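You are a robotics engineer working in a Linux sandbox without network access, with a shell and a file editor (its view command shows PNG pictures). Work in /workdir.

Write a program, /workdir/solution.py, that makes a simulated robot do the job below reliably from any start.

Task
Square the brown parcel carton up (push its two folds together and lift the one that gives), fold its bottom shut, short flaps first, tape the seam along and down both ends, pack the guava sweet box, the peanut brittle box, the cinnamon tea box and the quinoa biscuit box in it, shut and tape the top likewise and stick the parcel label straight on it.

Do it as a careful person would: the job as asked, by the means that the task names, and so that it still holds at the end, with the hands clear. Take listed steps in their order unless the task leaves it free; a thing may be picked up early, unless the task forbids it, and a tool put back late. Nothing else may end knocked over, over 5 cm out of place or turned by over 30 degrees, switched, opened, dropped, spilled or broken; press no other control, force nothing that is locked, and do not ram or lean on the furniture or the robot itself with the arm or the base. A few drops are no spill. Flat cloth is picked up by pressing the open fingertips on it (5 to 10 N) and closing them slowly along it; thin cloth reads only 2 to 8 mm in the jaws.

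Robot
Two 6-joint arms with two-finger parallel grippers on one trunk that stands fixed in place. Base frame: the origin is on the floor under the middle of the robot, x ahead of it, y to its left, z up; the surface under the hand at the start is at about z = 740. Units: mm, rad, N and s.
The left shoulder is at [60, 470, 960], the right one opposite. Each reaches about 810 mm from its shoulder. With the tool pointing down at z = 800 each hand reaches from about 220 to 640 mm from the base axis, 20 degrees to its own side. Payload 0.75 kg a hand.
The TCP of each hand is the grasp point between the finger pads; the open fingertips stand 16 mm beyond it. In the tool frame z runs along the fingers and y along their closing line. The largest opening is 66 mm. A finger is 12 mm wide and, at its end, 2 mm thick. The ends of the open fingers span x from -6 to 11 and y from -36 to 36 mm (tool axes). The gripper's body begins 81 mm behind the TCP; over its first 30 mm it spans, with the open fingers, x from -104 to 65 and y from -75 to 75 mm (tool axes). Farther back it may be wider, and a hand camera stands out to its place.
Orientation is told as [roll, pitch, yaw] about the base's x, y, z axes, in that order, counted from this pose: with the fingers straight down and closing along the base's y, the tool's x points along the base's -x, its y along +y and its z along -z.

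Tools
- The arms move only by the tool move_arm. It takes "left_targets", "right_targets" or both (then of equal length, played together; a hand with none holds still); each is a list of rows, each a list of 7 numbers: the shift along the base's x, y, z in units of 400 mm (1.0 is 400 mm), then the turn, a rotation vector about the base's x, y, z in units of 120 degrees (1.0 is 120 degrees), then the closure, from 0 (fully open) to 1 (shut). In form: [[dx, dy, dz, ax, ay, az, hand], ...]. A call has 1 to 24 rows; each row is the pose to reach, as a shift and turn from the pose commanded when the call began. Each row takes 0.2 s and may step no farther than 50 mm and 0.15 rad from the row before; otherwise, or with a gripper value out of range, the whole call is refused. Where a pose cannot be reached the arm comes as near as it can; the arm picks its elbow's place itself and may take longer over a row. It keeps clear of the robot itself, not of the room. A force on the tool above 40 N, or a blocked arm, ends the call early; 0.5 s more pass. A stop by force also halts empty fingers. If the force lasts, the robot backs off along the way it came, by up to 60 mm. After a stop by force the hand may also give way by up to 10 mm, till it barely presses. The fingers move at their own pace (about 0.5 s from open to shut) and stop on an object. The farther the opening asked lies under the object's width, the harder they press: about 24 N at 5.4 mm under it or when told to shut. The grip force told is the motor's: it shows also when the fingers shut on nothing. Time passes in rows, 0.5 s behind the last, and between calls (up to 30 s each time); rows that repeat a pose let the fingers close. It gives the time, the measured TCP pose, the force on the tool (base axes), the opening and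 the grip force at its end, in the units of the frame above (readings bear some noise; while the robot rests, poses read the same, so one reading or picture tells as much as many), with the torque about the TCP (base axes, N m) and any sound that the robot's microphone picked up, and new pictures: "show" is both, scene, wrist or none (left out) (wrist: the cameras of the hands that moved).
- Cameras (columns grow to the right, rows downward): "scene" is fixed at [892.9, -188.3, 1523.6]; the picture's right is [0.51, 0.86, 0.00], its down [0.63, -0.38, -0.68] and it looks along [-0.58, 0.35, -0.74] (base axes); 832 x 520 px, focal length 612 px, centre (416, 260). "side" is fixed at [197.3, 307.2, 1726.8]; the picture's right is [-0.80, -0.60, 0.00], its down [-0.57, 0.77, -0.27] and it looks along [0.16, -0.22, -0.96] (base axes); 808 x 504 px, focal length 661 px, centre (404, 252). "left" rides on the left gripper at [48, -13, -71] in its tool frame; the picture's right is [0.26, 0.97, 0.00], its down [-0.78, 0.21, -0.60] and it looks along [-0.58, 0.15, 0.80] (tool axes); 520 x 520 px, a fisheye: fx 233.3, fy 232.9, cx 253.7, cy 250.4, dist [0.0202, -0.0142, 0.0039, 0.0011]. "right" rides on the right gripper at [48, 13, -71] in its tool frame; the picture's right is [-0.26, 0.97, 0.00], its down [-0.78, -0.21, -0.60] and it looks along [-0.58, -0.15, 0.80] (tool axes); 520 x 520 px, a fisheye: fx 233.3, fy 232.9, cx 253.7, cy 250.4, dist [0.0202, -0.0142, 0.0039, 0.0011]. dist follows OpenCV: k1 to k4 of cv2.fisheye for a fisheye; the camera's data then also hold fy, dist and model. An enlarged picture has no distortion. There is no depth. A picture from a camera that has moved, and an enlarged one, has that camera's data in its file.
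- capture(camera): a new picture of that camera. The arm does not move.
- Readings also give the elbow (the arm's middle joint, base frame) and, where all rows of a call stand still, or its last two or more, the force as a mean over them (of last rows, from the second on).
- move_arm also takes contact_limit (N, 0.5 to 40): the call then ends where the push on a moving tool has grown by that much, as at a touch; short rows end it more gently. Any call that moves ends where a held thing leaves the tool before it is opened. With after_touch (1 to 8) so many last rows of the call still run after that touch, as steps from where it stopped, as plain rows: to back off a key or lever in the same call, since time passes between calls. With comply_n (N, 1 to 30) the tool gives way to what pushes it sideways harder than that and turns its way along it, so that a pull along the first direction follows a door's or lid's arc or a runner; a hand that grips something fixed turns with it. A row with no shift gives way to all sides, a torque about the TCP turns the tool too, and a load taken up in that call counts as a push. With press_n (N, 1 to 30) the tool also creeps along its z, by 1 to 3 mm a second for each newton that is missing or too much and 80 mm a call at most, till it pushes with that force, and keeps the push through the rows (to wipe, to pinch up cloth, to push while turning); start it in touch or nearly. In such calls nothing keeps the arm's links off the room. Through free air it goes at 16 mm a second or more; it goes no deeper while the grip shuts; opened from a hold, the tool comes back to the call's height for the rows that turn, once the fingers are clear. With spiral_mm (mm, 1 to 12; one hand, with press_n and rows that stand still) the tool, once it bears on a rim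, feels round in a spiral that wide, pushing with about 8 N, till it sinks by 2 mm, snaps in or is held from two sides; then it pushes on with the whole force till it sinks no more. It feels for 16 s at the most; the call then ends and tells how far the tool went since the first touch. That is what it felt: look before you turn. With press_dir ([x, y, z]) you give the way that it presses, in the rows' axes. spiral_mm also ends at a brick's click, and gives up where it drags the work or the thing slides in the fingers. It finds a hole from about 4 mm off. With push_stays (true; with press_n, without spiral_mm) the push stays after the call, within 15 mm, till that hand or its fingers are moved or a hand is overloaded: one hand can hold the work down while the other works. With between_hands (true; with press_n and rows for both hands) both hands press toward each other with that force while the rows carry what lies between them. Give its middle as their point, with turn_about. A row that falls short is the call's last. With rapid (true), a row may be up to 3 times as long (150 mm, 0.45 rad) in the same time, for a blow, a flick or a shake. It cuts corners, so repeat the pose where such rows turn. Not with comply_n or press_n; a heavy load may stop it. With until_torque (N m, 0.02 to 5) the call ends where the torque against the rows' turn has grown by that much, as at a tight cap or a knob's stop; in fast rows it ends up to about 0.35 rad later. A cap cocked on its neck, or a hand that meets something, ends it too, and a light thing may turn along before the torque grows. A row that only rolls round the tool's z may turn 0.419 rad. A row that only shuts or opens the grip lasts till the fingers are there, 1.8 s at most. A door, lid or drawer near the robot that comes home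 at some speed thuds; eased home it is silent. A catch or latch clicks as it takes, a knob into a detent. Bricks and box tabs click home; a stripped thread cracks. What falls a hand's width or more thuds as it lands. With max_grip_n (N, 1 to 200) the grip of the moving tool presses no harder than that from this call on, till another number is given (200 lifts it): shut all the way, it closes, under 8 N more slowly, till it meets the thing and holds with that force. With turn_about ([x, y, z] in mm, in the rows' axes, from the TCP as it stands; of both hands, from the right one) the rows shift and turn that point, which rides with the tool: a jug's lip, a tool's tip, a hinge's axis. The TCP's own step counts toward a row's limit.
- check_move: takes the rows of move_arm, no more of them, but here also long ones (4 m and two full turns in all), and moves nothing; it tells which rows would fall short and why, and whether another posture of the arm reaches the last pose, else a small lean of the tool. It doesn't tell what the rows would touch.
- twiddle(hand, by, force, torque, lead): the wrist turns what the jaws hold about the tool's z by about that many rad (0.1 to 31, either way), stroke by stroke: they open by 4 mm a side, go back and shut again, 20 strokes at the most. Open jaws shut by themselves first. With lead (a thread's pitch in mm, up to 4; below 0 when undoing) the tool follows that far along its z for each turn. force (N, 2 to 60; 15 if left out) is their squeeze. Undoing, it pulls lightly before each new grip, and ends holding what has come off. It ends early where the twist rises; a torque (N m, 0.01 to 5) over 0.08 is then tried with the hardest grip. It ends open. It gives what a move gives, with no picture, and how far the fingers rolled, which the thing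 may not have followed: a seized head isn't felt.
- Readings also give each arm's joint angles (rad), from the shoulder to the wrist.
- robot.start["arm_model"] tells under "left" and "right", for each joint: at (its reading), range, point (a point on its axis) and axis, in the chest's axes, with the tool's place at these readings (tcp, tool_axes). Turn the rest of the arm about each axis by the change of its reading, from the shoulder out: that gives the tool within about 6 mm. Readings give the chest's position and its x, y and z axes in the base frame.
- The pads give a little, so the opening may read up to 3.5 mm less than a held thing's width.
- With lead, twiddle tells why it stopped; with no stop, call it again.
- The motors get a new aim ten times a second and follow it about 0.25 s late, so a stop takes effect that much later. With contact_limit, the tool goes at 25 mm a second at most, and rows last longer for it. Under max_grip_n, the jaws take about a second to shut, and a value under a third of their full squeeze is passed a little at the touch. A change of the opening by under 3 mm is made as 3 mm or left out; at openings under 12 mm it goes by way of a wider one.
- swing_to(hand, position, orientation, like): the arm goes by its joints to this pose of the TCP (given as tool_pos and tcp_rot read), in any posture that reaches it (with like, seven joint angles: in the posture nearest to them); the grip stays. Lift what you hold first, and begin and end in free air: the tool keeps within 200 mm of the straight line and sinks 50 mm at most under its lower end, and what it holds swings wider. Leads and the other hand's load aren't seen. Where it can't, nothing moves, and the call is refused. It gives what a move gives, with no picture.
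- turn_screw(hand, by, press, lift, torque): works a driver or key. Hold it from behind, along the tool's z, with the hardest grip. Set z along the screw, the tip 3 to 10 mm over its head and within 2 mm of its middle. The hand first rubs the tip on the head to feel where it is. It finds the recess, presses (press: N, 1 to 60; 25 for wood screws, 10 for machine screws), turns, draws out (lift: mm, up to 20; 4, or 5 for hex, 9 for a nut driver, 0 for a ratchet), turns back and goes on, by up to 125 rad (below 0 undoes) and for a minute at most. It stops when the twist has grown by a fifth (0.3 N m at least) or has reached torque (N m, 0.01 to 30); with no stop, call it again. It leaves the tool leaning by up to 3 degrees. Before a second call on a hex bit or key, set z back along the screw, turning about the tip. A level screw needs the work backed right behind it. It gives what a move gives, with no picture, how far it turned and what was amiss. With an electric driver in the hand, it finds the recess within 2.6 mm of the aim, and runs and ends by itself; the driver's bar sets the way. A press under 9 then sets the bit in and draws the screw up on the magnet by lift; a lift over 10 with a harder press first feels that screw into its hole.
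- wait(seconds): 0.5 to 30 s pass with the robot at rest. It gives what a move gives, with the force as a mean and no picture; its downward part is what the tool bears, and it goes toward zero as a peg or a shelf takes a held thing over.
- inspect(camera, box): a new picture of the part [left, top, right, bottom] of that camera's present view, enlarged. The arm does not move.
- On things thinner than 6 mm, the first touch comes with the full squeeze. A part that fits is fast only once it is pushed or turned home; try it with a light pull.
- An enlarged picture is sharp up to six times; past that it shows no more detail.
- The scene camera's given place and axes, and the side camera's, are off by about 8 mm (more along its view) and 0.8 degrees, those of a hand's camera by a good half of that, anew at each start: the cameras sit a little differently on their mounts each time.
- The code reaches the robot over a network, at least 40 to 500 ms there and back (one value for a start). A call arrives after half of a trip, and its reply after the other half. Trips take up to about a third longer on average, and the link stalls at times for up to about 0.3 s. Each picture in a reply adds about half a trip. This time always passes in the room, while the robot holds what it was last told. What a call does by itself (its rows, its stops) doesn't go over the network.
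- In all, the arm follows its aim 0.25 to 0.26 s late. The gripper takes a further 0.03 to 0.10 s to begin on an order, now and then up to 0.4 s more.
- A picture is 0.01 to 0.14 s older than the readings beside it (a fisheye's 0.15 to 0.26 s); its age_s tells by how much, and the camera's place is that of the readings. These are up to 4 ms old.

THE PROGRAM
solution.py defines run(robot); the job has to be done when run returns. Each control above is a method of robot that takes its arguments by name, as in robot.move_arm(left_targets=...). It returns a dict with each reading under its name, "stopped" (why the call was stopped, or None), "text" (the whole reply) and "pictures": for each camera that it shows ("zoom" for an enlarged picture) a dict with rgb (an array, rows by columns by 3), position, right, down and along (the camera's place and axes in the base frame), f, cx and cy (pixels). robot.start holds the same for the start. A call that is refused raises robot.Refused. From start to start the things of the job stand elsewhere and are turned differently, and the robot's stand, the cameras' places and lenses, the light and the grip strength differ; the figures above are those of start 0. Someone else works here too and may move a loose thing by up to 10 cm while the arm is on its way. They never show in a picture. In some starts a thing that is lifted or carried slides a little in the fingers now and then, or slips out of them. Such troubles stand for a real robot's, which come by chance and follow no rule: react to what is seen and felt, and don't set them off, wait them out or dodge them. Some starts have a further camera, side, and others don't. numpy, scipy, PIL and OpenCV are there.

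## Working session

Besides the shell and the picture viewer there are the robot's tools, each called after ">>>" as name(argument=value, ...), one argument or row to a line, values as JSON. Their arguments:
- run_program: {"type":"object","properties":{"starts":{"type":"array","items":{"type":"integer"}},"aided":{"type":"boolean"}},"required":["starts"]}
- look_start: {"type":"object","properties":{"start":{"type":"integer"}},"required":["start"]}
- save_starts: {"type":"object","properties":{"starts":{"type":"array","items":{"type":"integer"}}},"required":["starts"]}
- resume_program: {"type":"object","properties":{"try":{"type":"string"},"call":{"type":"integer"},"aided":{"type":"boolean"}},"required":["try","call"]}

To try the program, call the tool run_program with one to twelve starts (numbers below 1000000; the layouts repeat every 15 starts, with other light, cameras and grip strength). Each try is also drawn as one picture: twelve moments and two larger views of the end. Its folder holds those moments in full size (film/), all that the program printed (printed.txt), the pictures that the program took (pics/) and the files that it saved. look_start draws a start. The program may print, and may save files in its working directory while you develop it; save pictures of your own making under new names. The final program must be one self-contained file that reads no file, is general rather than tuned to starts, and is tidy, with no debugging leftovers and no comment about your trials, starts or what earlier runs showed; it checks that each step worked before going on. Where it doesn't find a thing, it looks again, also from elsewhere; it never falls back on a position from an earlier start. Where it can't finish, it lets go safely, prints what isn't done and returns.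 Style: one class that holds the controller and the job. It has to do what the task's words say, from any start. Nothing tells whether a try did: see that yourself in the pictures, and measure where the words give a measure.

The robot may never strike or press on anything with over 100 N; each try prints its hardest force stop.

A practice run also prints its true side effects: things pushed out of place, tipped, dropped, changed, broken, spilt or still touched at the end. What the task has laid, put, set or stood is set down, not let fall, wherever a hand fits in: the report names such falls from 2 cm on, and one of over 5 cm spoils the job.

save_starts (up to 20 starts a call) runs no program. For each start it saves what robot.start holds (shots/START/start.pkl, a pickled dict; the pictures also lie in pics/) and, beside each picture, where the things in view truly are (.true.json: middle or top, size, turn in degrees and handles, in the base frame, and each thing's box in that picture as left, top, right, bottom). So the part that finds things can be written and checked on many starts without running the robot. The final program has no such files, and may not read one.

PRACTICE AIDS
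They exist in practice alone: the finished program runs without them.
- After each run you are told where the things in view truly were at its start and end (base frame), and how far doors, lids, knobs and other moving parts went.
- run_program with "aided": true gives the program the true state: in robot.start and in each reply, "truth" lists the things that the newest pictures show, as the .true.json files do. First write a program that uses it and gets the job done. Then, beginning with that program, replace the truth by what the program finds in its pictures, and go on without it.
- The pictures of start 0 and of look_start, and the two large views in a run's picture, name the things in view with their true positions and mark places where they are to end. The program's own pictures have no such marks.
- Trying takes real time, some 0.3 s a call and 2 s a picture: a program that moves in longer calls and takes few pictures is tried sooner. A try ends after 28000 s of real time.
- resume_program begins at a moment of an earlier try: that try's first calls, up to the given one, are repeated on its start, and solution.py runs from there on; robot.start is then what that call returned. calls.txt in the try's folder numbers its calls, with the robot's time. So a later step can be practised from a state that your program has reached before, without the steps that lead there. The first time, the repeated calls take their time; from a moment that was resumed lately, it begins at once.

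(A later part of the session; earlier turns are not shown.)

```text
truly, at the start (base frame, mm): brown parcel carton middle [387.0, 307.0, 742.0], turned -94.0 degrees; guava sweet box middle [353.0, -47.0, 768.0], turned -91.0 degrees; brown parcel carton inside top [342.0, 310.0, 818.0], turned -94.0 degrees; peanut brittle box middle [352.0, -159.0, 766.0], turned -91.0 degrees; cinnamon tea box middle [439.0, -48.0, 769.0], turned -91.0 degrees; quinoa biscuit box middle [438.0, -160.0, 767.0], turned -91.0 degrees; parcel label middle [536.0, -28.0, 815.0], turned -91.0 degrees; brown parcel carton left wall middle [389.0, 342.0, 748.0], turned to 2.0 degrees (shut 90.0, open 0.0); brown parcel carton left top flap middle [474.0, 337.0, 748.0], turned to 0.0 degrees (shut 90.0, open 0.0); brown parcel carton front top flap middle [476.0, 302.0, 742.0], turned to 0.0 degrees (shut 90.0, open 0.0); brown parcel carton left bottom flap middle [304.0, 348.0, 748.0], turned to 0.0 degrees (shut 90.0, open 0.0); brown parcel carton front bottom flap middle [298.0, 313.0, 742.0], turned to 0.0 degrees (shut 90.0, open 0.0); goods board middle [395.0, -103.0, 744.0], turned -91.0 degrees; brown parcel carton back bottom flap middle [289.0, 163.0, 751.0], turned to 0.0 degrees (shut 90.0, open 0.0); brown parcel carton back wall middle [378.0, 158.0, 751.0], turned to 178.0 degrees (shut 90.0, open 0.0); brown parcel carton back top flap middle [466.0, 152.0, 751.0], turned to 0.0 degrees (shut 90.0, open 0.0)
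truly, at the end (base frame, mm): brown parcel carton middle [487.0, 228.0, 792.0], turned -100.0 degrees; guava sweet box middle [462.0, 296.0, 766.0], turned 78.0 degrees; brown parcel carton inside top [411.0, 242.0, 748.0], turned -100.0 degrees; peanut brittle box middle [439.0, 181.0, 765.0], turned 83.0 degrees; cinnamon tea box middle [385.0, 315.0, 767.0], turned -99.0 degrees; quinoa biscuit box middle [355.0, 198.0, 765.0], turned -105.0 degrees; parcel label middle [536.0, -28.0, 815.0], turned -91.0 degrees; brown parcel carton back top flap middle [362.0, 247.0, 869.0], turned to 46.3 degrees (shut 90.0, open 0.0); brown parcel carton left top flap middle [425.0, 312.0, 840.0], turned to 88.4 degrees (shut 90.0, open 0.0); brown parcel carton front top flap middle [457.0, 234.0, 866.0], turned to 52.9 degrees (shut 90.0, open 0.0); brown parcel carton left wall middle [431.0, 350.0, 792.0], turned to 88.3 degrees (shut 90.0, open 0.0); brown parcel carton back wall middle [335.0, 251.0, 792.0], turned to 91.7 degrees (shut 90.0, open 0.0); red tape gun middle [403.0, 395.0, 769.0], turned 1.0 degrees; brown parcel carton right top flap middle [397.0, 167.0, 840.0], turned to 88.1 degrees (shut 90.0, open 0.0); brown parcel carton left bottom flap middle [425.0, 312.0, 745.0], turned to 89.7 degrees (shut 90.0, open 0.0); brown parcel carton back bottom flap middle [372.0, 245.0, 742.0], turned to 90.0 degrees (shut 90.0, open 0.0)
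truly, parts that move: brown parcel carton left wall turns from 90 (shut) to 0 (open) degrees: 2 at the start, 2 to 135 on the way, 88.3 at the end; brown parcel carton left top flap turns from 90 (shut) to 0 (open) degrees: 0 at the start, -0.6 to 132.3 on the way, 88.4 at the end; brown parcel carton front top flap turns from 90 (shut) to 0 (open) degrees: 0 at the start, -3.3 to 90.3 on the way, 52.9 at the end; brown parcel carton left bottom flap turns from 90 (shut) to 0 (open) degrees: 0 at the start, 0 to 140.9 on the way, 89.7 at the end; brown parcel carton front bottom flap turns from 90 (shut) to 0 (open) degrees: 0 at the start, 0 to 90.3 on the way, 90 at the end; brown parcel carton back bottom flap turns from 90 (shut) to 0 (open) degrees: 0 at the start, -3.6 to 90.3 on the way, 90 at the end; brown parcel carton back wall turns from 90 (shut) to 0 (open) degrees: 178 at the start, 45 to 178 on the way, 91.7 at the end; brown parcel carton back top flap turns from 90 (shut) to 0 (open) degrees: 0 at the start, -1.5 to 86.4 on the way, 46.3 at the end
 277 !! stopped in row 12 (left hand): the force on the tool passed its limit at 43 N (the readings are from after the stop); the commanded pose is now the measured one
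 277 TROUBLE a move was cut short (stopped in row 12 (left hand): the force on the tool passed its limit at 43 N (the readings are from after the stop); the commanded pose is now the measured one) [('
 282 !! stopped in row 12 (left hand): the force on the tool passed its limit at 41 N (the readings are from after the stop); the commanded pose is now the measured one
 282 TROUBLE a move was cut short (stopped in row 12 (left hand): the force on the tool passed its limit at 41 N (the readings are from after the stop); the commanded pose is now the measured one) [('
 317 TROUBLE the tape gun lies upside down [('gun_back', 1445), ('take_gun', 1426)]
 343 TROUBLE the tape gun lies upside down [('gun_back', 1445), ('take_gun', 1426)]
 369 TROUBLE the tape gun lies upside down [('gun_back', 1445), ('take_gun', 1426)]
 516 !! stopped in row 1 (left hand): the held thing left the tool; the commanded pose is now the measured one
 517 TROUBLE the cinnamon tea box has slipped from the left hand [('<lambda>', 1833), ('pack', 1630), ('carry', 1585)]
 702 !! stopped in row 14 (left hand): the held thing left the tool; the commanded pose is now the measured one
 703 TROUBLE the gun has slipped from the left hand [('tape', 1473), ('take_gun', 1424), ('turn_gun_over', 1414)]
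 719 TROUBLE the left hand has no room for its next move [('tape', 1473), ('take_gun', 1428), ('choose', 637)]
 727 TROUBLE the left hand has no room for its next move [('tape', 1473), ('take_gun', 1428), ('choose', 637)]
 735 TROUBLE the left hand has no room for its next move [('tape', 1473), ('take_gun', 1428), ('choose', 637)]
 743 TROUBLE the left hand has no room for its next move [('tape', 1473), ('take_gun', 1428), ('choose', 637)]
 751 TROUBLE the left hand has no room for its next move [('tape', 1473), ('take_gun', 1428), ('choose', 637)]
 759 TROUBLE the left hand has no room for its next move [('tape', 1473), ('take_gun', 1428), ('choose', 637)]
 759 FAILED tape the top the left hand has no room for its next move
 762 END stage 19 t=1706

start 48: the program ran to its end; ended at 1743 s after 761 calls; force stops 0; side effects: none; picture: runs/083_start48/film.png
truly, at the start (base frame, mm): brown parcel carton middle [495.0, 248.0, 742.0], turned -102.0 degrees; guava sweet box middle [401.0, -147.0, 768.0], turned -88.0 degrees; brown parcel carton inside top [451.0, 257.0, 818.0], turned -102.0 degrees; peanut brittle box middle [405.0, -259.0, 766.0], turned -88.0 degrees; cinnamon tea box middle [487.0, -143.0, 769.0], turned -88.0 degrees; quinoa biscuit box middle [491.0, -255.0, 767.0], turned -88.0 degrees; parcel label middle [618.0, -75.0, 815.0], turned -117.0 degrees; brown parcel carton back bottom flap middle [376.0, 120.0, 751.0], turned to 0.0 degrees (shut 90.0, open 0.0); brown parcel carton front bottom flap middle [408.0, 267.0, 742.0], turned to 0.0 degrees (shut 90.0, open 0.0); brown parcel carton left bottom flap middle [419.0, 300.0, 748.0], turned to 0.0 degrees (shut 90.0, open 0.0); brown parcel carton right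 bottom flap middle [373.0, 85.0, 744.0], turned to -0.0 degrees (shut 90.0, open 0.0); goods board middle [446.0, -201.0, 744.0], turned -88.0 degrees; brown parcel carton back wall middle [463.0, 101.0, 751.0], turned to 178.0 degrees (shut 90.0, open 0.0); brown parcel carton left wall middle [502.0, 282.0, 748.0], turned to 2.0 degrees (shut 90.0, open 0.0); brown parcel carton back top flap middle [550.0, 83.0, 751.0], turned to 0.0 degrees (shut 90.0, open 0.0); brown parcel carton front top flap middle [582.0, 229.0, 742.0], turned to 0.0 degrees (shut 90.0, open 0.0)
truly, at the end (base frame, mm): brown parcel carton middle [486.0, 244.0, 792.0], turned -103.0 degrees; guava sweet box middle [464.0, 311.0, 766.0], turned 74.0 degrees; brown parcel carton inside top [411.0, 261.0, 748.0], turned -103.0 degrees; peanut brittle box middle [437.0, 198.0, 765.0], turned 80.0 degrees; cinnamon tea box middle [385.0, 328.0, 767.0], turned 81.0 degrees; quinoa biscuit box middle [353.0, 218.0, 765.0], turned -107.0 degrees; parcel label middle [380.0, 265.0, 845.0], turned 166.0 degrees; brown parcel carton left top flap middle [428.0, 330.0, 839.0], turned to 90.0 degrees (shut 90.0, open 0.0); brown parcel carton back top flap middle [373.0, 266.0, 843.0], turned to 90.3 degrees (shut 90.0, open 0.0); brown parcel carton front top flap middle [449.0, 252.0, 843.0], turned to 90.2 degrees (shut 90.0, open 0.0); brown parcel carton back wall middle [335.0, 274.0, 792.0], turned to 91.6 degrees (shut 90.0, open 0.0); brown parcel carton left wall middle [436.0, 368.0, 792.0], turned to 88.4 degrees (shut 90.0, open 0.0); brown parcel carton right top flap middle [393.0, 187.0, 839.0], turned to 90.0 degrees (shut 90.0, open 0.0); brown parcel carton left bottom flap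 middle [428.0, 330.0, 745.0], turned to 89.7 degrees (shut 90.0, open 0.0); brown parcel carton back bottom flap middle [373.0, 266.0, 742.0], turned to 90.0 degrees (shut 90.0, open 0.0); brown parcel carton right wall middle [385.0, 150.0, 792.0], turned to 88.4 degrees (shut 90.0, open 0.0)
truly, parts that move: brown parcel carton back bottom flap turns from 90 (shut) to 0 (open) degrees: 0 at the start, -5.9 to 90.3 on the way, 90 at the end; brown parcel carton front bottom flap turns from 90 (shut) to 0 (open) degrees: 0 at the start, -0.3 to 90.3 on the way, 90 at the end; brown parcel carton left bottom flap turns from 90 (shut) to 0 (open) degrees: 0 at the start, 0 to 141.8 on the way, 89.7 at the end; brown parcel carton right bottom flap turns from 90 (shut) to 0 (open) degrees: -0 at the start, -0 to 144.8 on the way, 89.7 at the end; brown parcel carton back wall turns from 90 (shut) to 0 (open) degrees: 178 at the start, 45 to 178 on the way, 91.6 at the end; brown parcel carton left wall turns from 90 (shut) to 0 (open) degrees: 2 at the start, 2 to 135 on the way, 88.4 at the end; brown parcel carton back top flap turns from 90 (shut) to 0 (open) degrees: 0 at the start, -1.3 to 90.3 on the way, 90.3 at the end; brown parcel carton front top flap turns from 90 (shut) to 0 (open) degrees: 0 at the start, -3.9 to 90.3 on the way, 90.2 at the end
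  59 TROUBLE the folds do not give [('square', 1061), ('push_folds', 87), ('push_folds', 1143)]
 392 TROUBLE the peanut brittle box seems to have moved [('<lambda>', 1833), ('pack', 1627), ('hand_over', 1649)]
 761 END stage 24 t=1743

start 49: the program ran to its end; ended at 1742 s after 722 calls; force stops 0; side effects: none; picture: runs/083_start49/film.png
truly, at the start (base frame, mm): brown parcel carton middle [486.0, 323.0, 742.0], turned -109.0 degrees; guava sweet box middle [361.0, -20.0, 768.0], turned -84.0 degrees; brown parcel carton inside top [444.0, 338.0, 818.0], turned -109.0 degrees; peanut brittle box middle [372.0, -132.0, 766.0], turned -84.0 degrees; cinnamon tea box middle [446.0, -12.0, 769.0], turned -84.0 degrees; quinoa biscuit box middle [457.0, -123.0, 767.0], turned -84.0 degrees; parcel label middle [576.0, 3.0, 815.0], turned -82.0 degrees; goods board middle [409.0, -72.0, 744.0], turned -84.0 degrees; brown parcel carton back bottom flap middle [353.0, 210.0, 751.0], turned to 0.0 degrees (shut 90.0, open 0.0); brown parcel carton front bottom flap middle [402.0, 352.0, 742.0], turned to 0.0 degrees (shut 90.0, open 0.0); brown parcel carton left bottom flap middle [417.0, 384.0, 748.0], turned to 0.0 degrees (shut 90.0, open 0.0); brown parcel carton right bottom flap middle [345.0, 176.0, 744.0], turned to -0.0 degrees (shut 90.0, open 0.0); brown parcel carton back wall middle [437.0, 181.0, 751.0], turned to 178.0 degrees (shut 90.0, open 0.0); brown parcel carton left wall middle [497.0, 356.0, 748.0], turned to 2.0 degrees (shut 90.0, open 0.0); brown parcel carton back top flap middle [521.0, 152.0, 751.0], turned to 0.0 degrees (shut 90.0, open 0.0); brown parcel carton front top flap middle [570.0, 294.0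, 742.0], turned to 0.0 degrees (shut 90.0, open 0.0)
truly, at the end (base frame, mm): brown parcel carton middle [486.0, 243.0, 792.0], turned -103.0 degrees; guava sweet box middle [466.0, 310.0, 766.0], turned 74.0 degrees; brown parcel carton inside top [412.0, 261.0, 748.0], turned -103.0 degrees; peanut brittle box middle [436.0, 194.0, 765.0], turned -100.0 degrees; quinoa biscuit box middle [354.0, 216.0, 765.0], turned -106.0 degrees; parcel label middle [383.0, 266.0, 845.0], turned -15.0 degrees; brown parcel carton left top flap middle [429.0, 330.0, 839.0], turned to 90.0 degrees (shut 90.0, open 0.0); brown parcel carton back top flap middle [373.0, 265.0, 843.0], turned to 90.3 degrees (shut 90.0, open 0.0); brown parcel carton front top flap middle [449.0, 252.0, 843.0], turned to 90.2 degrees (shut 90.0, open 0.0); brown parcel carton back wall middle [336.0, 274.0, 792.0], turned to 92.1 degrees (shut 90.0, open 0.0); brown parcel carton left wall middle [437.0, 368.0, 792.0], turned to 87.9 degrees (shut 90.0, open 0.0); brown parcel carton right top flap middle [393.0, 187.0, 839.0], turned to 90.0 degrees (shut 90.0, open 0.0); brown parcel carton left bottom flap middle [429.0, 330.0, 745.0], turned to 89.7 degrees (shut 90.0, open 0.0); brown parcel carton back bottom flap middle [373.0, 265.0, 742.0], turned to 90.0 degrees (shut 90.0, open 0.0); brown parcel carton right wall middle [385.0, 150.0, 792.0], turned to 87.9 degrees (shut 90.0, open 0.0); brown parcel carton front bottom flap middle [449.0, 252.0, 742.0], turned to 90.0 degrees (shut 90.0, open 0.0)
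truly, parts that move: brown parcel carton back bottom flap turns from 90 (shut) to 0 (open) degrees: 0 at the start, -3.4 to 90.3 on the way, 90 at the end; brown parcel carton front bottom flap turns from 90 (shut) to 0 (open) degrees: 0 at the start, 0 to 90.3 on the way, 90 at the end; brown parcel carton left bottom flap turns from 90 (shut) to 0 (open) degrees: 0 at the start, 0 to 142.5 on the way, 89.7 at the end; brown parcel carton right bottom flap turns from 90 (shut) to 0 (open) degrees: -0 at the start, -0 to 142.9 on the way, 89.7 at the end; brown parcel carton back wall turns from 90 (shut) to 0 (open) degrees: 178 at the start, 45 to 178 on the way, 92.1 at the end; brown parcel carton left wall turns from 90 (shut) to 0 (open) degrees: 2 at the start, 2 to 135 on the way, 87.9 at the end; brown parcel carton back top flap turns from 90 (shut) to 0 (open) degrees: 0 at the start, -1.4 to 90.3 on the way, 90.3 at the end; brown parcel carton front top flap turns from 90 (shut) to 0 (open) degrees: 0 at the start, -3 to 90.3 on the way, 90.2 at the end
 329 TROUBLE the guava sweet box seems to have moved [('<lambda>', 1833), ('pack', 1630), ('carry', 1577)]
 409 TROUBLE the left hand has missed the cinnamon tea box [('<lambda>', 1833), ('pack', 1630), ('carry', 1580)]
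 531 !! stopped in row 9 (left hand): the held thing left the tool; the commanded pose is now the measured one
 722 END stage 24 t=1742

start 50: the program ran to its end; ended at 1604 s after 721 calls; force stops 0; side effects: none; picture: runs/083_start50/film.png
truly, at the start (base frame, mm): brown parcel carton middle [430.0, 385.0, 742.0], turned -73.0 degrees; guava sweet box middle [405.0, -127.0, 768.0], turned 81.0 degrees; brown parcel carton inside top [388.0, 371.0, 818.0], turned -73.0 degrees; peanut brittle box middle [423.0, -16.0, 766.0], turned 81.0 degrees; cinnamon tea box middle [320.0, -113.0, 769.0], turned 81.0 degrees; quinoa biscuit box middle [338.0, -3.0, 767.0], turned 81.0 degrees; parcel label middle [544.0, 32.0, 815.0], turned -77.0 degrees; goods board middle [371.0, -65.0, 744.0], turned 81.0 degrees; label feeder middle [569.0, 38.0, 777.0], turned -77.0 degrees; brown parcel carton left bottom flap middle [339.0, 393.0, 748.0], turned to 0.0 degrees (shut 90.0, open 0.0); brown parcel carton front bottom flap middle [345.0, 358.0, 742.0], turned to 0.0 degrees (shut 90.0, open 0.0); brown parcel carton back bottom flap middle [390.0, 215.0, 751.0], turned to 0.0 degrees (shut 90.0, open 0.0); brown parcel carton left wall middle [420.0, 418.0, 748.0], turned to 2.0 degrees (shut 90.0, open 0.0); brown parcel carton left top flap middle [501.0, 443.0, 748.0], turned to 0.0 degrees (shut 90.0, open 0.0); brown parcel carton back wall middle [475.0, 241.0, 751.0], turned to 178.0 degrees (shut 90.0, open 0.0); brown parcel carton front top flap middle [515.0, 411.0, 742.0], turned to 0.0 degrees (shut 90.0, open 0.0)
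truly, at the end (base frame, mm): brown parcel carton middle [489.0, 245.0, 792.0], turned -103.0 degrees; guava sweet box middle [468.0, 311.0, 766.0], turned -108.0 degrees; brown parcel carton inside top [414.0, 262.0, 748.0], turned -103.0 degrees; peanut brittle box middle [441.0, 193.0, 765.0], turned -97.0 degrees; cinnamon tea box middle [387.0, 327.0, 767.0], turned 81.0 degrees; quinoa biscuit box middle [360.0, 212.0, 765.0], turned 74.0 degrees; parcel label middle [386.0, 266.0, 845.0], turned -13.0 degrees; brown parcel carton left top flap middle [431.0, 332.0, 839.0], turned to 90.0 degrees (shut 90.0, open 0.0); brown parcel carton back top flap middle [375.0, 266.0, 843.0], turned to 90.3 degrees (shut 90.0, open 0.0); brown parcel carton front top flap middle [452.0, 254.0, 843.0], turned to 90.2 degrees (shut 90.0, open 0.0); brown parcel carton back wall middle [338.0, 275.0, 792.0], turned to 91.9 degrees (shut 90.0, open 0.0); brown parcel carton left wall middle [438.0, 369.0, 792.0], turned to 88.1 degrees (shut 90.0, open 0.0); brown parcel carton right top flap middle [396.0, 188.0, 839.0], turned to 90.0 degrees (shut 90.0, open 0.0); brown parcel carton left bottom flap middle [431.0, 332.0, 745.0], turned to 89.7 degrees (shut 90.0, open 0.0); brown parcel carton back bottom flap middle [375.0, 266.0, 742.0], turned to 90.0 degrees (shut 90.0, open 0.0); brown parcel carton right wall middle [389.0, 151.0, 792.0], turned to 88.1 degrees (shut 90.0, open 0.0)
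truly, parts that move: brown parcel carton left bottom flap turns from 90 (shut) to 0 (open) degrees: 0 at the start, -1.3 to 141.6 on the way, 89.7 at the end; brown parcel carton front bottom flap turns from 90 (shut) to 0 (open) degrees: 0 at the start, -1.5 to 90.3 on the way, 90 at the end; brown parcel carton back bottom flap turns from 90 (shut) to 0 (open) degrees: 0 at the start, -3.4 to 90.3 on the way, 90 at the end; brown parcel carton left wall turns from 90 (shut) to 0 (open) degrees: 2 at the start, 2 to 135 on the way, 88.1 at the end; brown parcel carton left top flap turns from 90 (shut) to 0 (open) degrees: 0 at the start, -0.9 to 132.4 on the way, 90 at the end; brown parcel carton back wall turns from 90 (shut) to 0 (open) degrees: 178 at the start, 45 to 178 on the way, 91.9 at the end; brown parcel carton front top flap turns from 90 (shut) to 0 (open) degrees: 0 at the start, -3.8 to 90.3 on the way, 90.2 at the end; brown parcel carton back top flap turns from 90 (shut) to 0 (open) degrees: 0 at the start, -1.5 to 90.3 on the way, 90.3 at the end
 417 TROUBLE the cinnamon tea box seems to have moved [('<lambda>', 1833), ('pack', 1627), ('hand_over', 1649)]
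 721 END stage 24 t=1604

start 51: the program ran to its end; ended at 2261 s after 998 calls; force stops 0; side effects: none; picture: runs/083_start51/film.png
truly, at the start (base frame, mm): brown parcel carton middle [367.0, 319.0, 742.0], turned -59.0 degrees; guava sweet box middle [309.0, -248.0, 768.0], turned 11.0 degrees; brown parcel carton inside top [329.0, 296.0, 818.0], turned -59.0 degrees; peanut brittle box middle [419.0, -226.0, 766.0], turned 11.0 degrees; cinnamon tea box middle [293.0, -163.0, 769.0], turned 11.0 degrees; quinoa biscuit box middle [403.0, -142.0, 767.0], turned 11.0 degrees; parcel label middle [529.0, -77.0, 815.0], turned -90.0 degrees; brown parcel carton back bottom flap middle [369.0, 145.0, 751.0], turned to 0.0 degrees (shut 90.0, open 0.0); goods board middle [356.0, -195.0, 744.0], turned 11.0 degrees; label feeder middle [555.0, -77.0, 777.0], turned -90.0 degrees; brown parcel carton left top flap middle [421.0, 393.0, 748.0], turned to 0.0 degrees (shut 90.0, open 0.0); brown parcel carton front top flap middle [443.0, 365.0, 742.0], turned to 0.0 degrees (shut 90.0, open 0.0); brown parcel carton left wall middle [349.0, 349.0, 748.0], turned to 2.0 degrees (shut 90.0, open 0.0); brown parcel carton back wall middle [445.0, 191.0, 751.0], turned to 178.0 degrees (shut 90.0, open 0.0); brown parcel carton back top flap middle [521.0, 237.0, 751.0], turned to 0.0 degrees (shut 90.0, open 0.0); brown parcel carton left bottom flap middle [276.0, 305.0, 748.0], turned to 0.0 degrees (shut 90.0, open 0.0)
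truly, at the end (base frame, mm): brown parcel carton middle [487.0, 239.0, 792.0], turned -103.0 degrees; guava sweet box middle [467.0, 306.0, 766.0], turned 74.0 degrees; brown parcel carton inside top [413.0, 257.0, 748.0], turned -103.0 degrees; peanut brittle box middle [439.0, 191.0, 765.0], turned -100.0 degrees; cinnamon tea box middle [388.0, 321.0, 767.0], turned 80.0 degrees; quinoa biscuit box middle [358.0, 210.0, 765.0], turned -107.0 degrees; parcel label middle [378.0, 264.0, 845.0], turned -14.0 degrees; brown parcel carton left top flap middle [430.0, 327.0, 839.0], turned to 90.0 degrees (shut 90.0, open 0.0); brown parcel carton back top flap middle [374.0, 263.0, 843.0], turned to 90.3 degrees (shut 90.0, open 0.0); brown parcel carton front top flap middle [450.0, 248.0, 843.0], turned to 90.2 degrees (shut 90.0, open 0.0); brown parcel carton back wall middle [337.0, 272.0, 792.0], turned to 91.0 degrees (shut 90.0, open 0.0); brown parcel carton left wall middle [438.0, 364.0, 792.0], turned to 89.0 degrees (shut 90.0, open 0.0); brown parcel carton right top flap middle [395.0, 184.0, 839.0], turned to 90.0 degrees (shut 90.0, open 0.0); brown parcel carton left bottom flap middle [430.0, 327.0, 745.0], turned to 89.7 degrees (shut 90.0, open 0.0); brown parcel carton back bottom flap middle [374.0, 263.0, 742.0], turned to 90.0 degrees (shut 90.0, open 0.0); brown parcel carton right wall middle [386.0, 147.0, 792.0], turned to 89.0 degrees (shut 90.0, open 0.0)
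truly, parts that move: brown parcel carton back bottom flap turns from 90 (shut) to 0 (open) degrees: 0 at the start, -4.1 to 90.3 on the way, 90 at the end; brown parcel carton left top flap turns from 90 (shut) to 0 (open) degrees: 0 at the start, -0.4 to 132.4 on the way, 90 at the end; brown parcel carton front top flap turns from 90 (shut) to 0 (open) degrees: 0 at the start, -3.3 to 90.3 on the way, 90.2 at the end; brown parcel carton left wall turns from 90 (shut) to 0 (open) degrees: 2 at the start, 2 to 135 on the way, 89 at the end; brown parcel carton back wall turns from 90 (shut) to 0 (open) degrees: 178 at the start, 45 to 178 on the way, 91 at the end; brown parcel carton back top flap turns from 90 (shut) to 0 (open) degrees: 0 at the start, -1.4 to 90.3 on the way, 90.3 at the end; brown parcel carton left bottom flap turns from 90 (shut) to 0 (open) degrees: 0 at the start, 0 to 141.7 on the way, 89.7 at the end; brown parcel carton front bottom flap turns from 90 (shut) to 0 (open) degrees: 0 at the start, 0 to 90.3 on the way, 90 at the end
 278 TROUBLE the tape gun lies upside down [('gun_back', 1445), ('take_gun', 1426)]
 304 TROUBLE the tape gun lies upside down [('gun_back', 1445), ('take_gun', 1426)]
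 656 TROUBLE the tape gun lies upside down [('tape', 1473), ('take_gun', 1426)]
 682 TROUBLE the tape gun lies upside down [('tape', 1473), ('take_gun', 1426)]
 781 TROUBLE the tape gun lies upside down [('gun_back', 1445), ('take_gun', 1426)]
 807 TROUBLE the tape gun lies upside down [('gun_back', 1445), ('take_gun', 1426)]
 821 TROUBLE the left hand cannot reach [ 348.  560. 1084.] [('gun_back', 1445), ('take_gun', 1424), ('turn_gun_over', 1413)]
 858 TROUBLE the tape gun lies upside down [('gun_back', 1445), ('take_gun', 1426)]
 904 TROUBLE the tape gun lies upside down [('gun_back', 1445), ('take_gun', 1426)]
 930 TROUBLE the tape gun lies upside down [('gun_back', 1445), ('take_gun', 1426)]
 998 END stage 24 t=2261

start 52: the program ran to its end; ended at 1676 s after 740 calls; force stops 0; side effects: none; picture: runs/083_start52/film.png
truly, at the start (base frame, mm): brown parcel carton middle [375.0, 266.0, 742.0], turned -52.0 degrees; guava sweet box middle [370.0, -262.0, 768.0], turned 72.0 degrees; brown parcel carton inside top [340.0, 238.0, 818.0], turned -52.0 degrees; peanut brittle box middle [404.0, -155.0, 766.0], turned 72.0 degrees; cinnamon tea box middle [288.0, -236.0, 769.0], turned 72.0 degrees; quinoa biscuit box middle [322.0, -129.0, 767.0], turned 72.0 degrees; parcel label middle [526.0, -71.0, 815.0], turned -81.0 degrees; brown parcel carton left wall middle [354.0, 294.0, 748.0], turned to 2.0 degrees (shut 90.0, open 0.0); brown parcel carton left top flap middle [420.0, 346.0, 748.0], turned to 0.0 degrees (shut 90.0, open 0.0); brown parcel carton front top flap middle [445.0, 321.0, 742.0], turned to 0.0 degrees (shut 90.0, open 0.0); brown parcel carton left bottom flap middle [287.0, 241.0, 748.0], turned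 to 0.0 degrees (shut 90.0, open 0.0); brown parcel carton front bottom flap middle [306.0, 211.0, 742.0], turned to 0.0 degrees (shut 90.0, open 0.0); brown parcel carton back wall middle [468.0, 148.0, 751.0], turned to 178.0 degrees (shut 90.0, open 0.0); brown parcel carton back top flap middle [538.0, 203.0, 751.0], turned to 0.0 degrees (shut 90.0, open 0.0); brown parcel carton back bottom flap middle [399.0, 93.0, 751.0], turned to 0.0 degrees (shut 90.0, open 0.0); goods board middle [346.0, -196.0, 744.0], turned 72.0 degrees
truly, at the end (base frame, mm): brown parcel carton middle [486.0, 242.0, 792.0], turned -102.0 degrees; guava sweet box middle [463.0, 305.0, 766.0], turned 78.0 degrees; brown parcel carton inside top [411.0, 258.0, 748.0], turned -102.0 degrees; peanut brittle box middle [439.0, 193.0, 765.0], turned -99.0 degrees; cinnamon tea box middle [384.0, 319.0, 767.0], turned 80.0 degrees; quinoa biscuit box middle [357.0, 211.0, 765.0], turned -104.0 degrees; parcel label middle [381.0, 263.0, 845.0], turned -13.0 degrees; brown parcel carton left top flap middle [427.0, 327.0, 839.0], turned to 90.0 degrees (shut 90.0, open 0.0); brown parcel carton back top flap middle [372.0, 260.0, 843.0], turned to 90.3 degrees (shut 90.0, open 0.0); brown parcel carton front top flap middle [448.0, 250.0, 843.0], turned to 90.2 degrees (shut 90.0, open 0.0); brown parcel carton back wall middle [334.0, 269.0, 792.0], turned to 92.2 degrees (shut 90.0, open 0.0); brown parcel carton left wall middle [433.0, 364.0, 792.0], turned to 87.8 degrees (shut 90.0, open 0.0); brown parcel carton right top flap middle [393.0, 183.0, 839.0], turned to 90.0 degrees (shut 90.0, open 0.0); brown parcel carton left bottom flap middle [427.0, 327.0, 745.0], turned to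 89.7 degrees (shut 90.0, open 0.0); brown parcel carton back bottom flap middle [372.0, 260.0, 742.0], turned to 90.0 degrees (shut 90.0, open 0.0); brown parcel carton right wall middle [386.0, 146.0, 792.0], turned to 87.8 degrees (shut 90.0, open 0.0)
truly, parts that move: brown parcel carton left wall turns from 90 (shut) to 0 (open) degrees: 2 at the start, 2 to 135 on the way, 87.8 at the end; brown parcel carton left top flap turns from 90 (shut) to 0 (open) degrees: 0 at the start, -0.7 to 132.5 on the way, 90 at the end; brown parcel carton front top flap turns from 90 (shut) to 0 (open) degrees: 0 at the start, -3.4 to 90.3 on the way, 90.2 at the end; brown parcel carton left bottom flap turns from 90 (shut) to 0 (open) degrees: 0 at the start, 0 to 142.6 on the way, 89.7 at the end; brown parcel carton front bottom flap turns from 90 (shut) to 0 (open) degrees: 0 at the start, -0.1 to 90.3 on the way, 90 at the end; brown parcel carton back wall turns from 90 (shut) to 0 (open) degrees: 178 at the start, 45 to 178 on the way, 92.2 at the end; brown parcel carton back top flap turns from 90 (shut) to 0 (open) degrees: 0 at the start, -1.4 to 90.3 on the way, 90.3 at the end; brown parcel carton back bottom flap turns from 90 (shut) to 0 (open) degrees: 0 at the start, -4.8 to 90.3 on the way, 90 at the end
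 527 !! stopped in row 9 (left hand): the held thing left the tool; the commanded pose is now the measured one
 740 END stage 24 t=1676

start 53: the program ran to its end; ended at 444 s after 207 calls; force stops 0; side effects: none; picture: runs/083_start53/film.png
truly, at the start (base frame, mm): brown parcel carton middle [523.0, 269.0, 742.0], turned -120.0 degrees; guava sweet box middle [429.0, -81.0, 768.0], turned -111.0 degrees; brown parcel carton inside top [484.0, 291.0, 818.0], turned -120.0 degrees; peanut brittle box middle [389.0, -186.0, 766.0], turned -111.0 degrees; cinnamon tea box middle [509.0, -112.0, 769.0], turned -111.0 degrees; quinoa biscuit box middle [469.0, -216.0, 767.0], turned -111.0 degrees; parcel label middle [647.0, -81.0, 815.0], turned -88.0 degrees; brown parcel carton back bottom flap middle [371.0, 183.0, 751.0], turned to 0.0 degrees (shut 90.0, open 0.0); goods board middle [449.0, -149.0, 744.0], turned -111.0 degrees; brown parcel carton right bottom flap middle [357.0, 151.0, 744.0], turned to -0.0 degrees (shut 90.0, open 0.0); brown parcel carton back wall middle [448.0, 139.0, 751.0], turned to 178.0 degrees (shut 90.0, open 0.0); brown parcel carton right wall middle [431.0, 108.0, 744.0], turned to 2.0 degrees (shut 90.0, open 0.0); brown parcel carton front bottom flap middle [446.0, 313.0, 742.0], turned to 0.0 degrees (shut 90.0, open 0.0); brown parcel carton left bottom flap middle [466.0, 342.0, 748.0], turned to 0.0 degrees (shut 90.0, open 0.0); brown parcel carton back top flap middle [525.0, 95.0, 751.0], turned to 0.0 degrees (shut 90.0, open 0.0); brown parcel carton left wall middle [540.0, 300.0, 748.0], turned to 2.0 degrees (shut 90.0, open 0.0)
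truly, at the end (base frame, mm): brown parcel carton middle [343.0, 277.0, 866.0], turned -100.0 degrees; guava sweet box middle [429.0, -81.0, 768.0], turned -111.0 degrees; brown parcel carton inside top [418.0, 263.0, 911.0], turned -100.0 degrees; peanut brittle box middle [389.0, -186.0, 766.0], turned -111.0 degrees; cinnamon tea box middle [509.0, -112.0, 769.0], turned -111.0 degrees; quinoa biscuit box middle [469.0, -216.0, 767.0], turned -111.0 degrees; parcel label middle [647.0, -81.0, 815.0], turned -88.0 degrees; brown parcel carton right bottom flap middle [406.0, 187.0, 914.0], turned to 88.7 degrees (shut 90.0, open 0.0); brown parcel carton right wall middle [397.0, 150.0, 866.0], turned to 87.8 degrees (shut 90.0, open 0.0); brown parcel carton front bottom flap middle [371.0, 272.0, 943.0], turned to 48.1 degrees (shut 90.0, open 0.0); brown parcel carton back bottom flap middle [463.0, 249.0, 940.0], turned to 53.1 degrees (shut 90.0, open 0.0); brown parcel carton left bottom flap middle [430.0, 333.0, 914.0], turned to 88.5 degrees (shut 90.0, open 0.0); brown parcel carton left wall middle [438.0, 370.0, 866.0], turned to 87.8 degrees (shut 90.0, open 0.0); brown parcel carton right top flap middle [397.0, 150.0, 782.0], turned to -0.0 degrees (shut 90.0, open 0.0); brown parcel carton back wall middle [493.0, 243.0, 866.0], turned to 92.2 degrees (shut 90.0, open 0.0); brown parcel carton front top flap middle [343.0, 277.0, 778.0], turned to -0.0 degrees (shut 90.0, open 0.0)
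truly, parts that move: brown parcel carton back bottom flap turns from 90 (shut) to 0 (open) degrees: 0 at the start, -5.5 to 90.3 on the way, 53.1 at the end; brown parcel carton right bottom flap turns from 90 (shut) to 0 (open) degrees: -0 at the start, -0 to 141.8 on the way, 88.7 at the end; brown parcel carton back wall turns from 90 (shut) to 0 (open) degrees: 178 at the start, 45 to 178 on the way, 92.2 at the end; brown parcel carton right wall turns from 90 (shut) to 0 (open) degrees: 2 at the start, 2 to 135 on the way, 87.8 at the end; brown parcel carton front bottom flap turns from 90 (shut) to 0 (open) degrees: 0 at the start, -0.8 to 90.3 on the way, 48.1 at the end; brown parcel carton left bottom flap turns from 90 (shut) to 0 (open) degrees: 0 at the start, 0 to 139.5 on the way, 88.5 at the end; brown parcel carton back top flap turns from 90 (shut) to 0 (open) degrees: 0 at the start, -0.2 to 3.2 on the way, 3.2 at the end; brown parcel carton left wall turns from 90 (shut) to 0 (open) degrees: 2 at the start, 2 to 135 on the way, 87.8 at the end
TypeError: 'NoneType' object is not subscriptable
```

```bash
cd /workdir; wc -l src/*.py; ls runs | tail -20
```

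```text
   310 src/00_head.py
   486 src/10_control.py
   179 src/15_sight.py
    41 src/20_survey.py
   333 src/30_carton.py
   189 src/40_tape.py
   204 src/50_pack.py
   125 src/60_run.py
  1867 total
077_start39
077_start40
077_start41
078_start37
079_start37
080_start37
081_start33
082_start33
083_start42
083_start43
083_start44
083_start45
083_start46
083_start47
083_start48
083_start49
083_start50
083_start51
083_start52
083_start53
```

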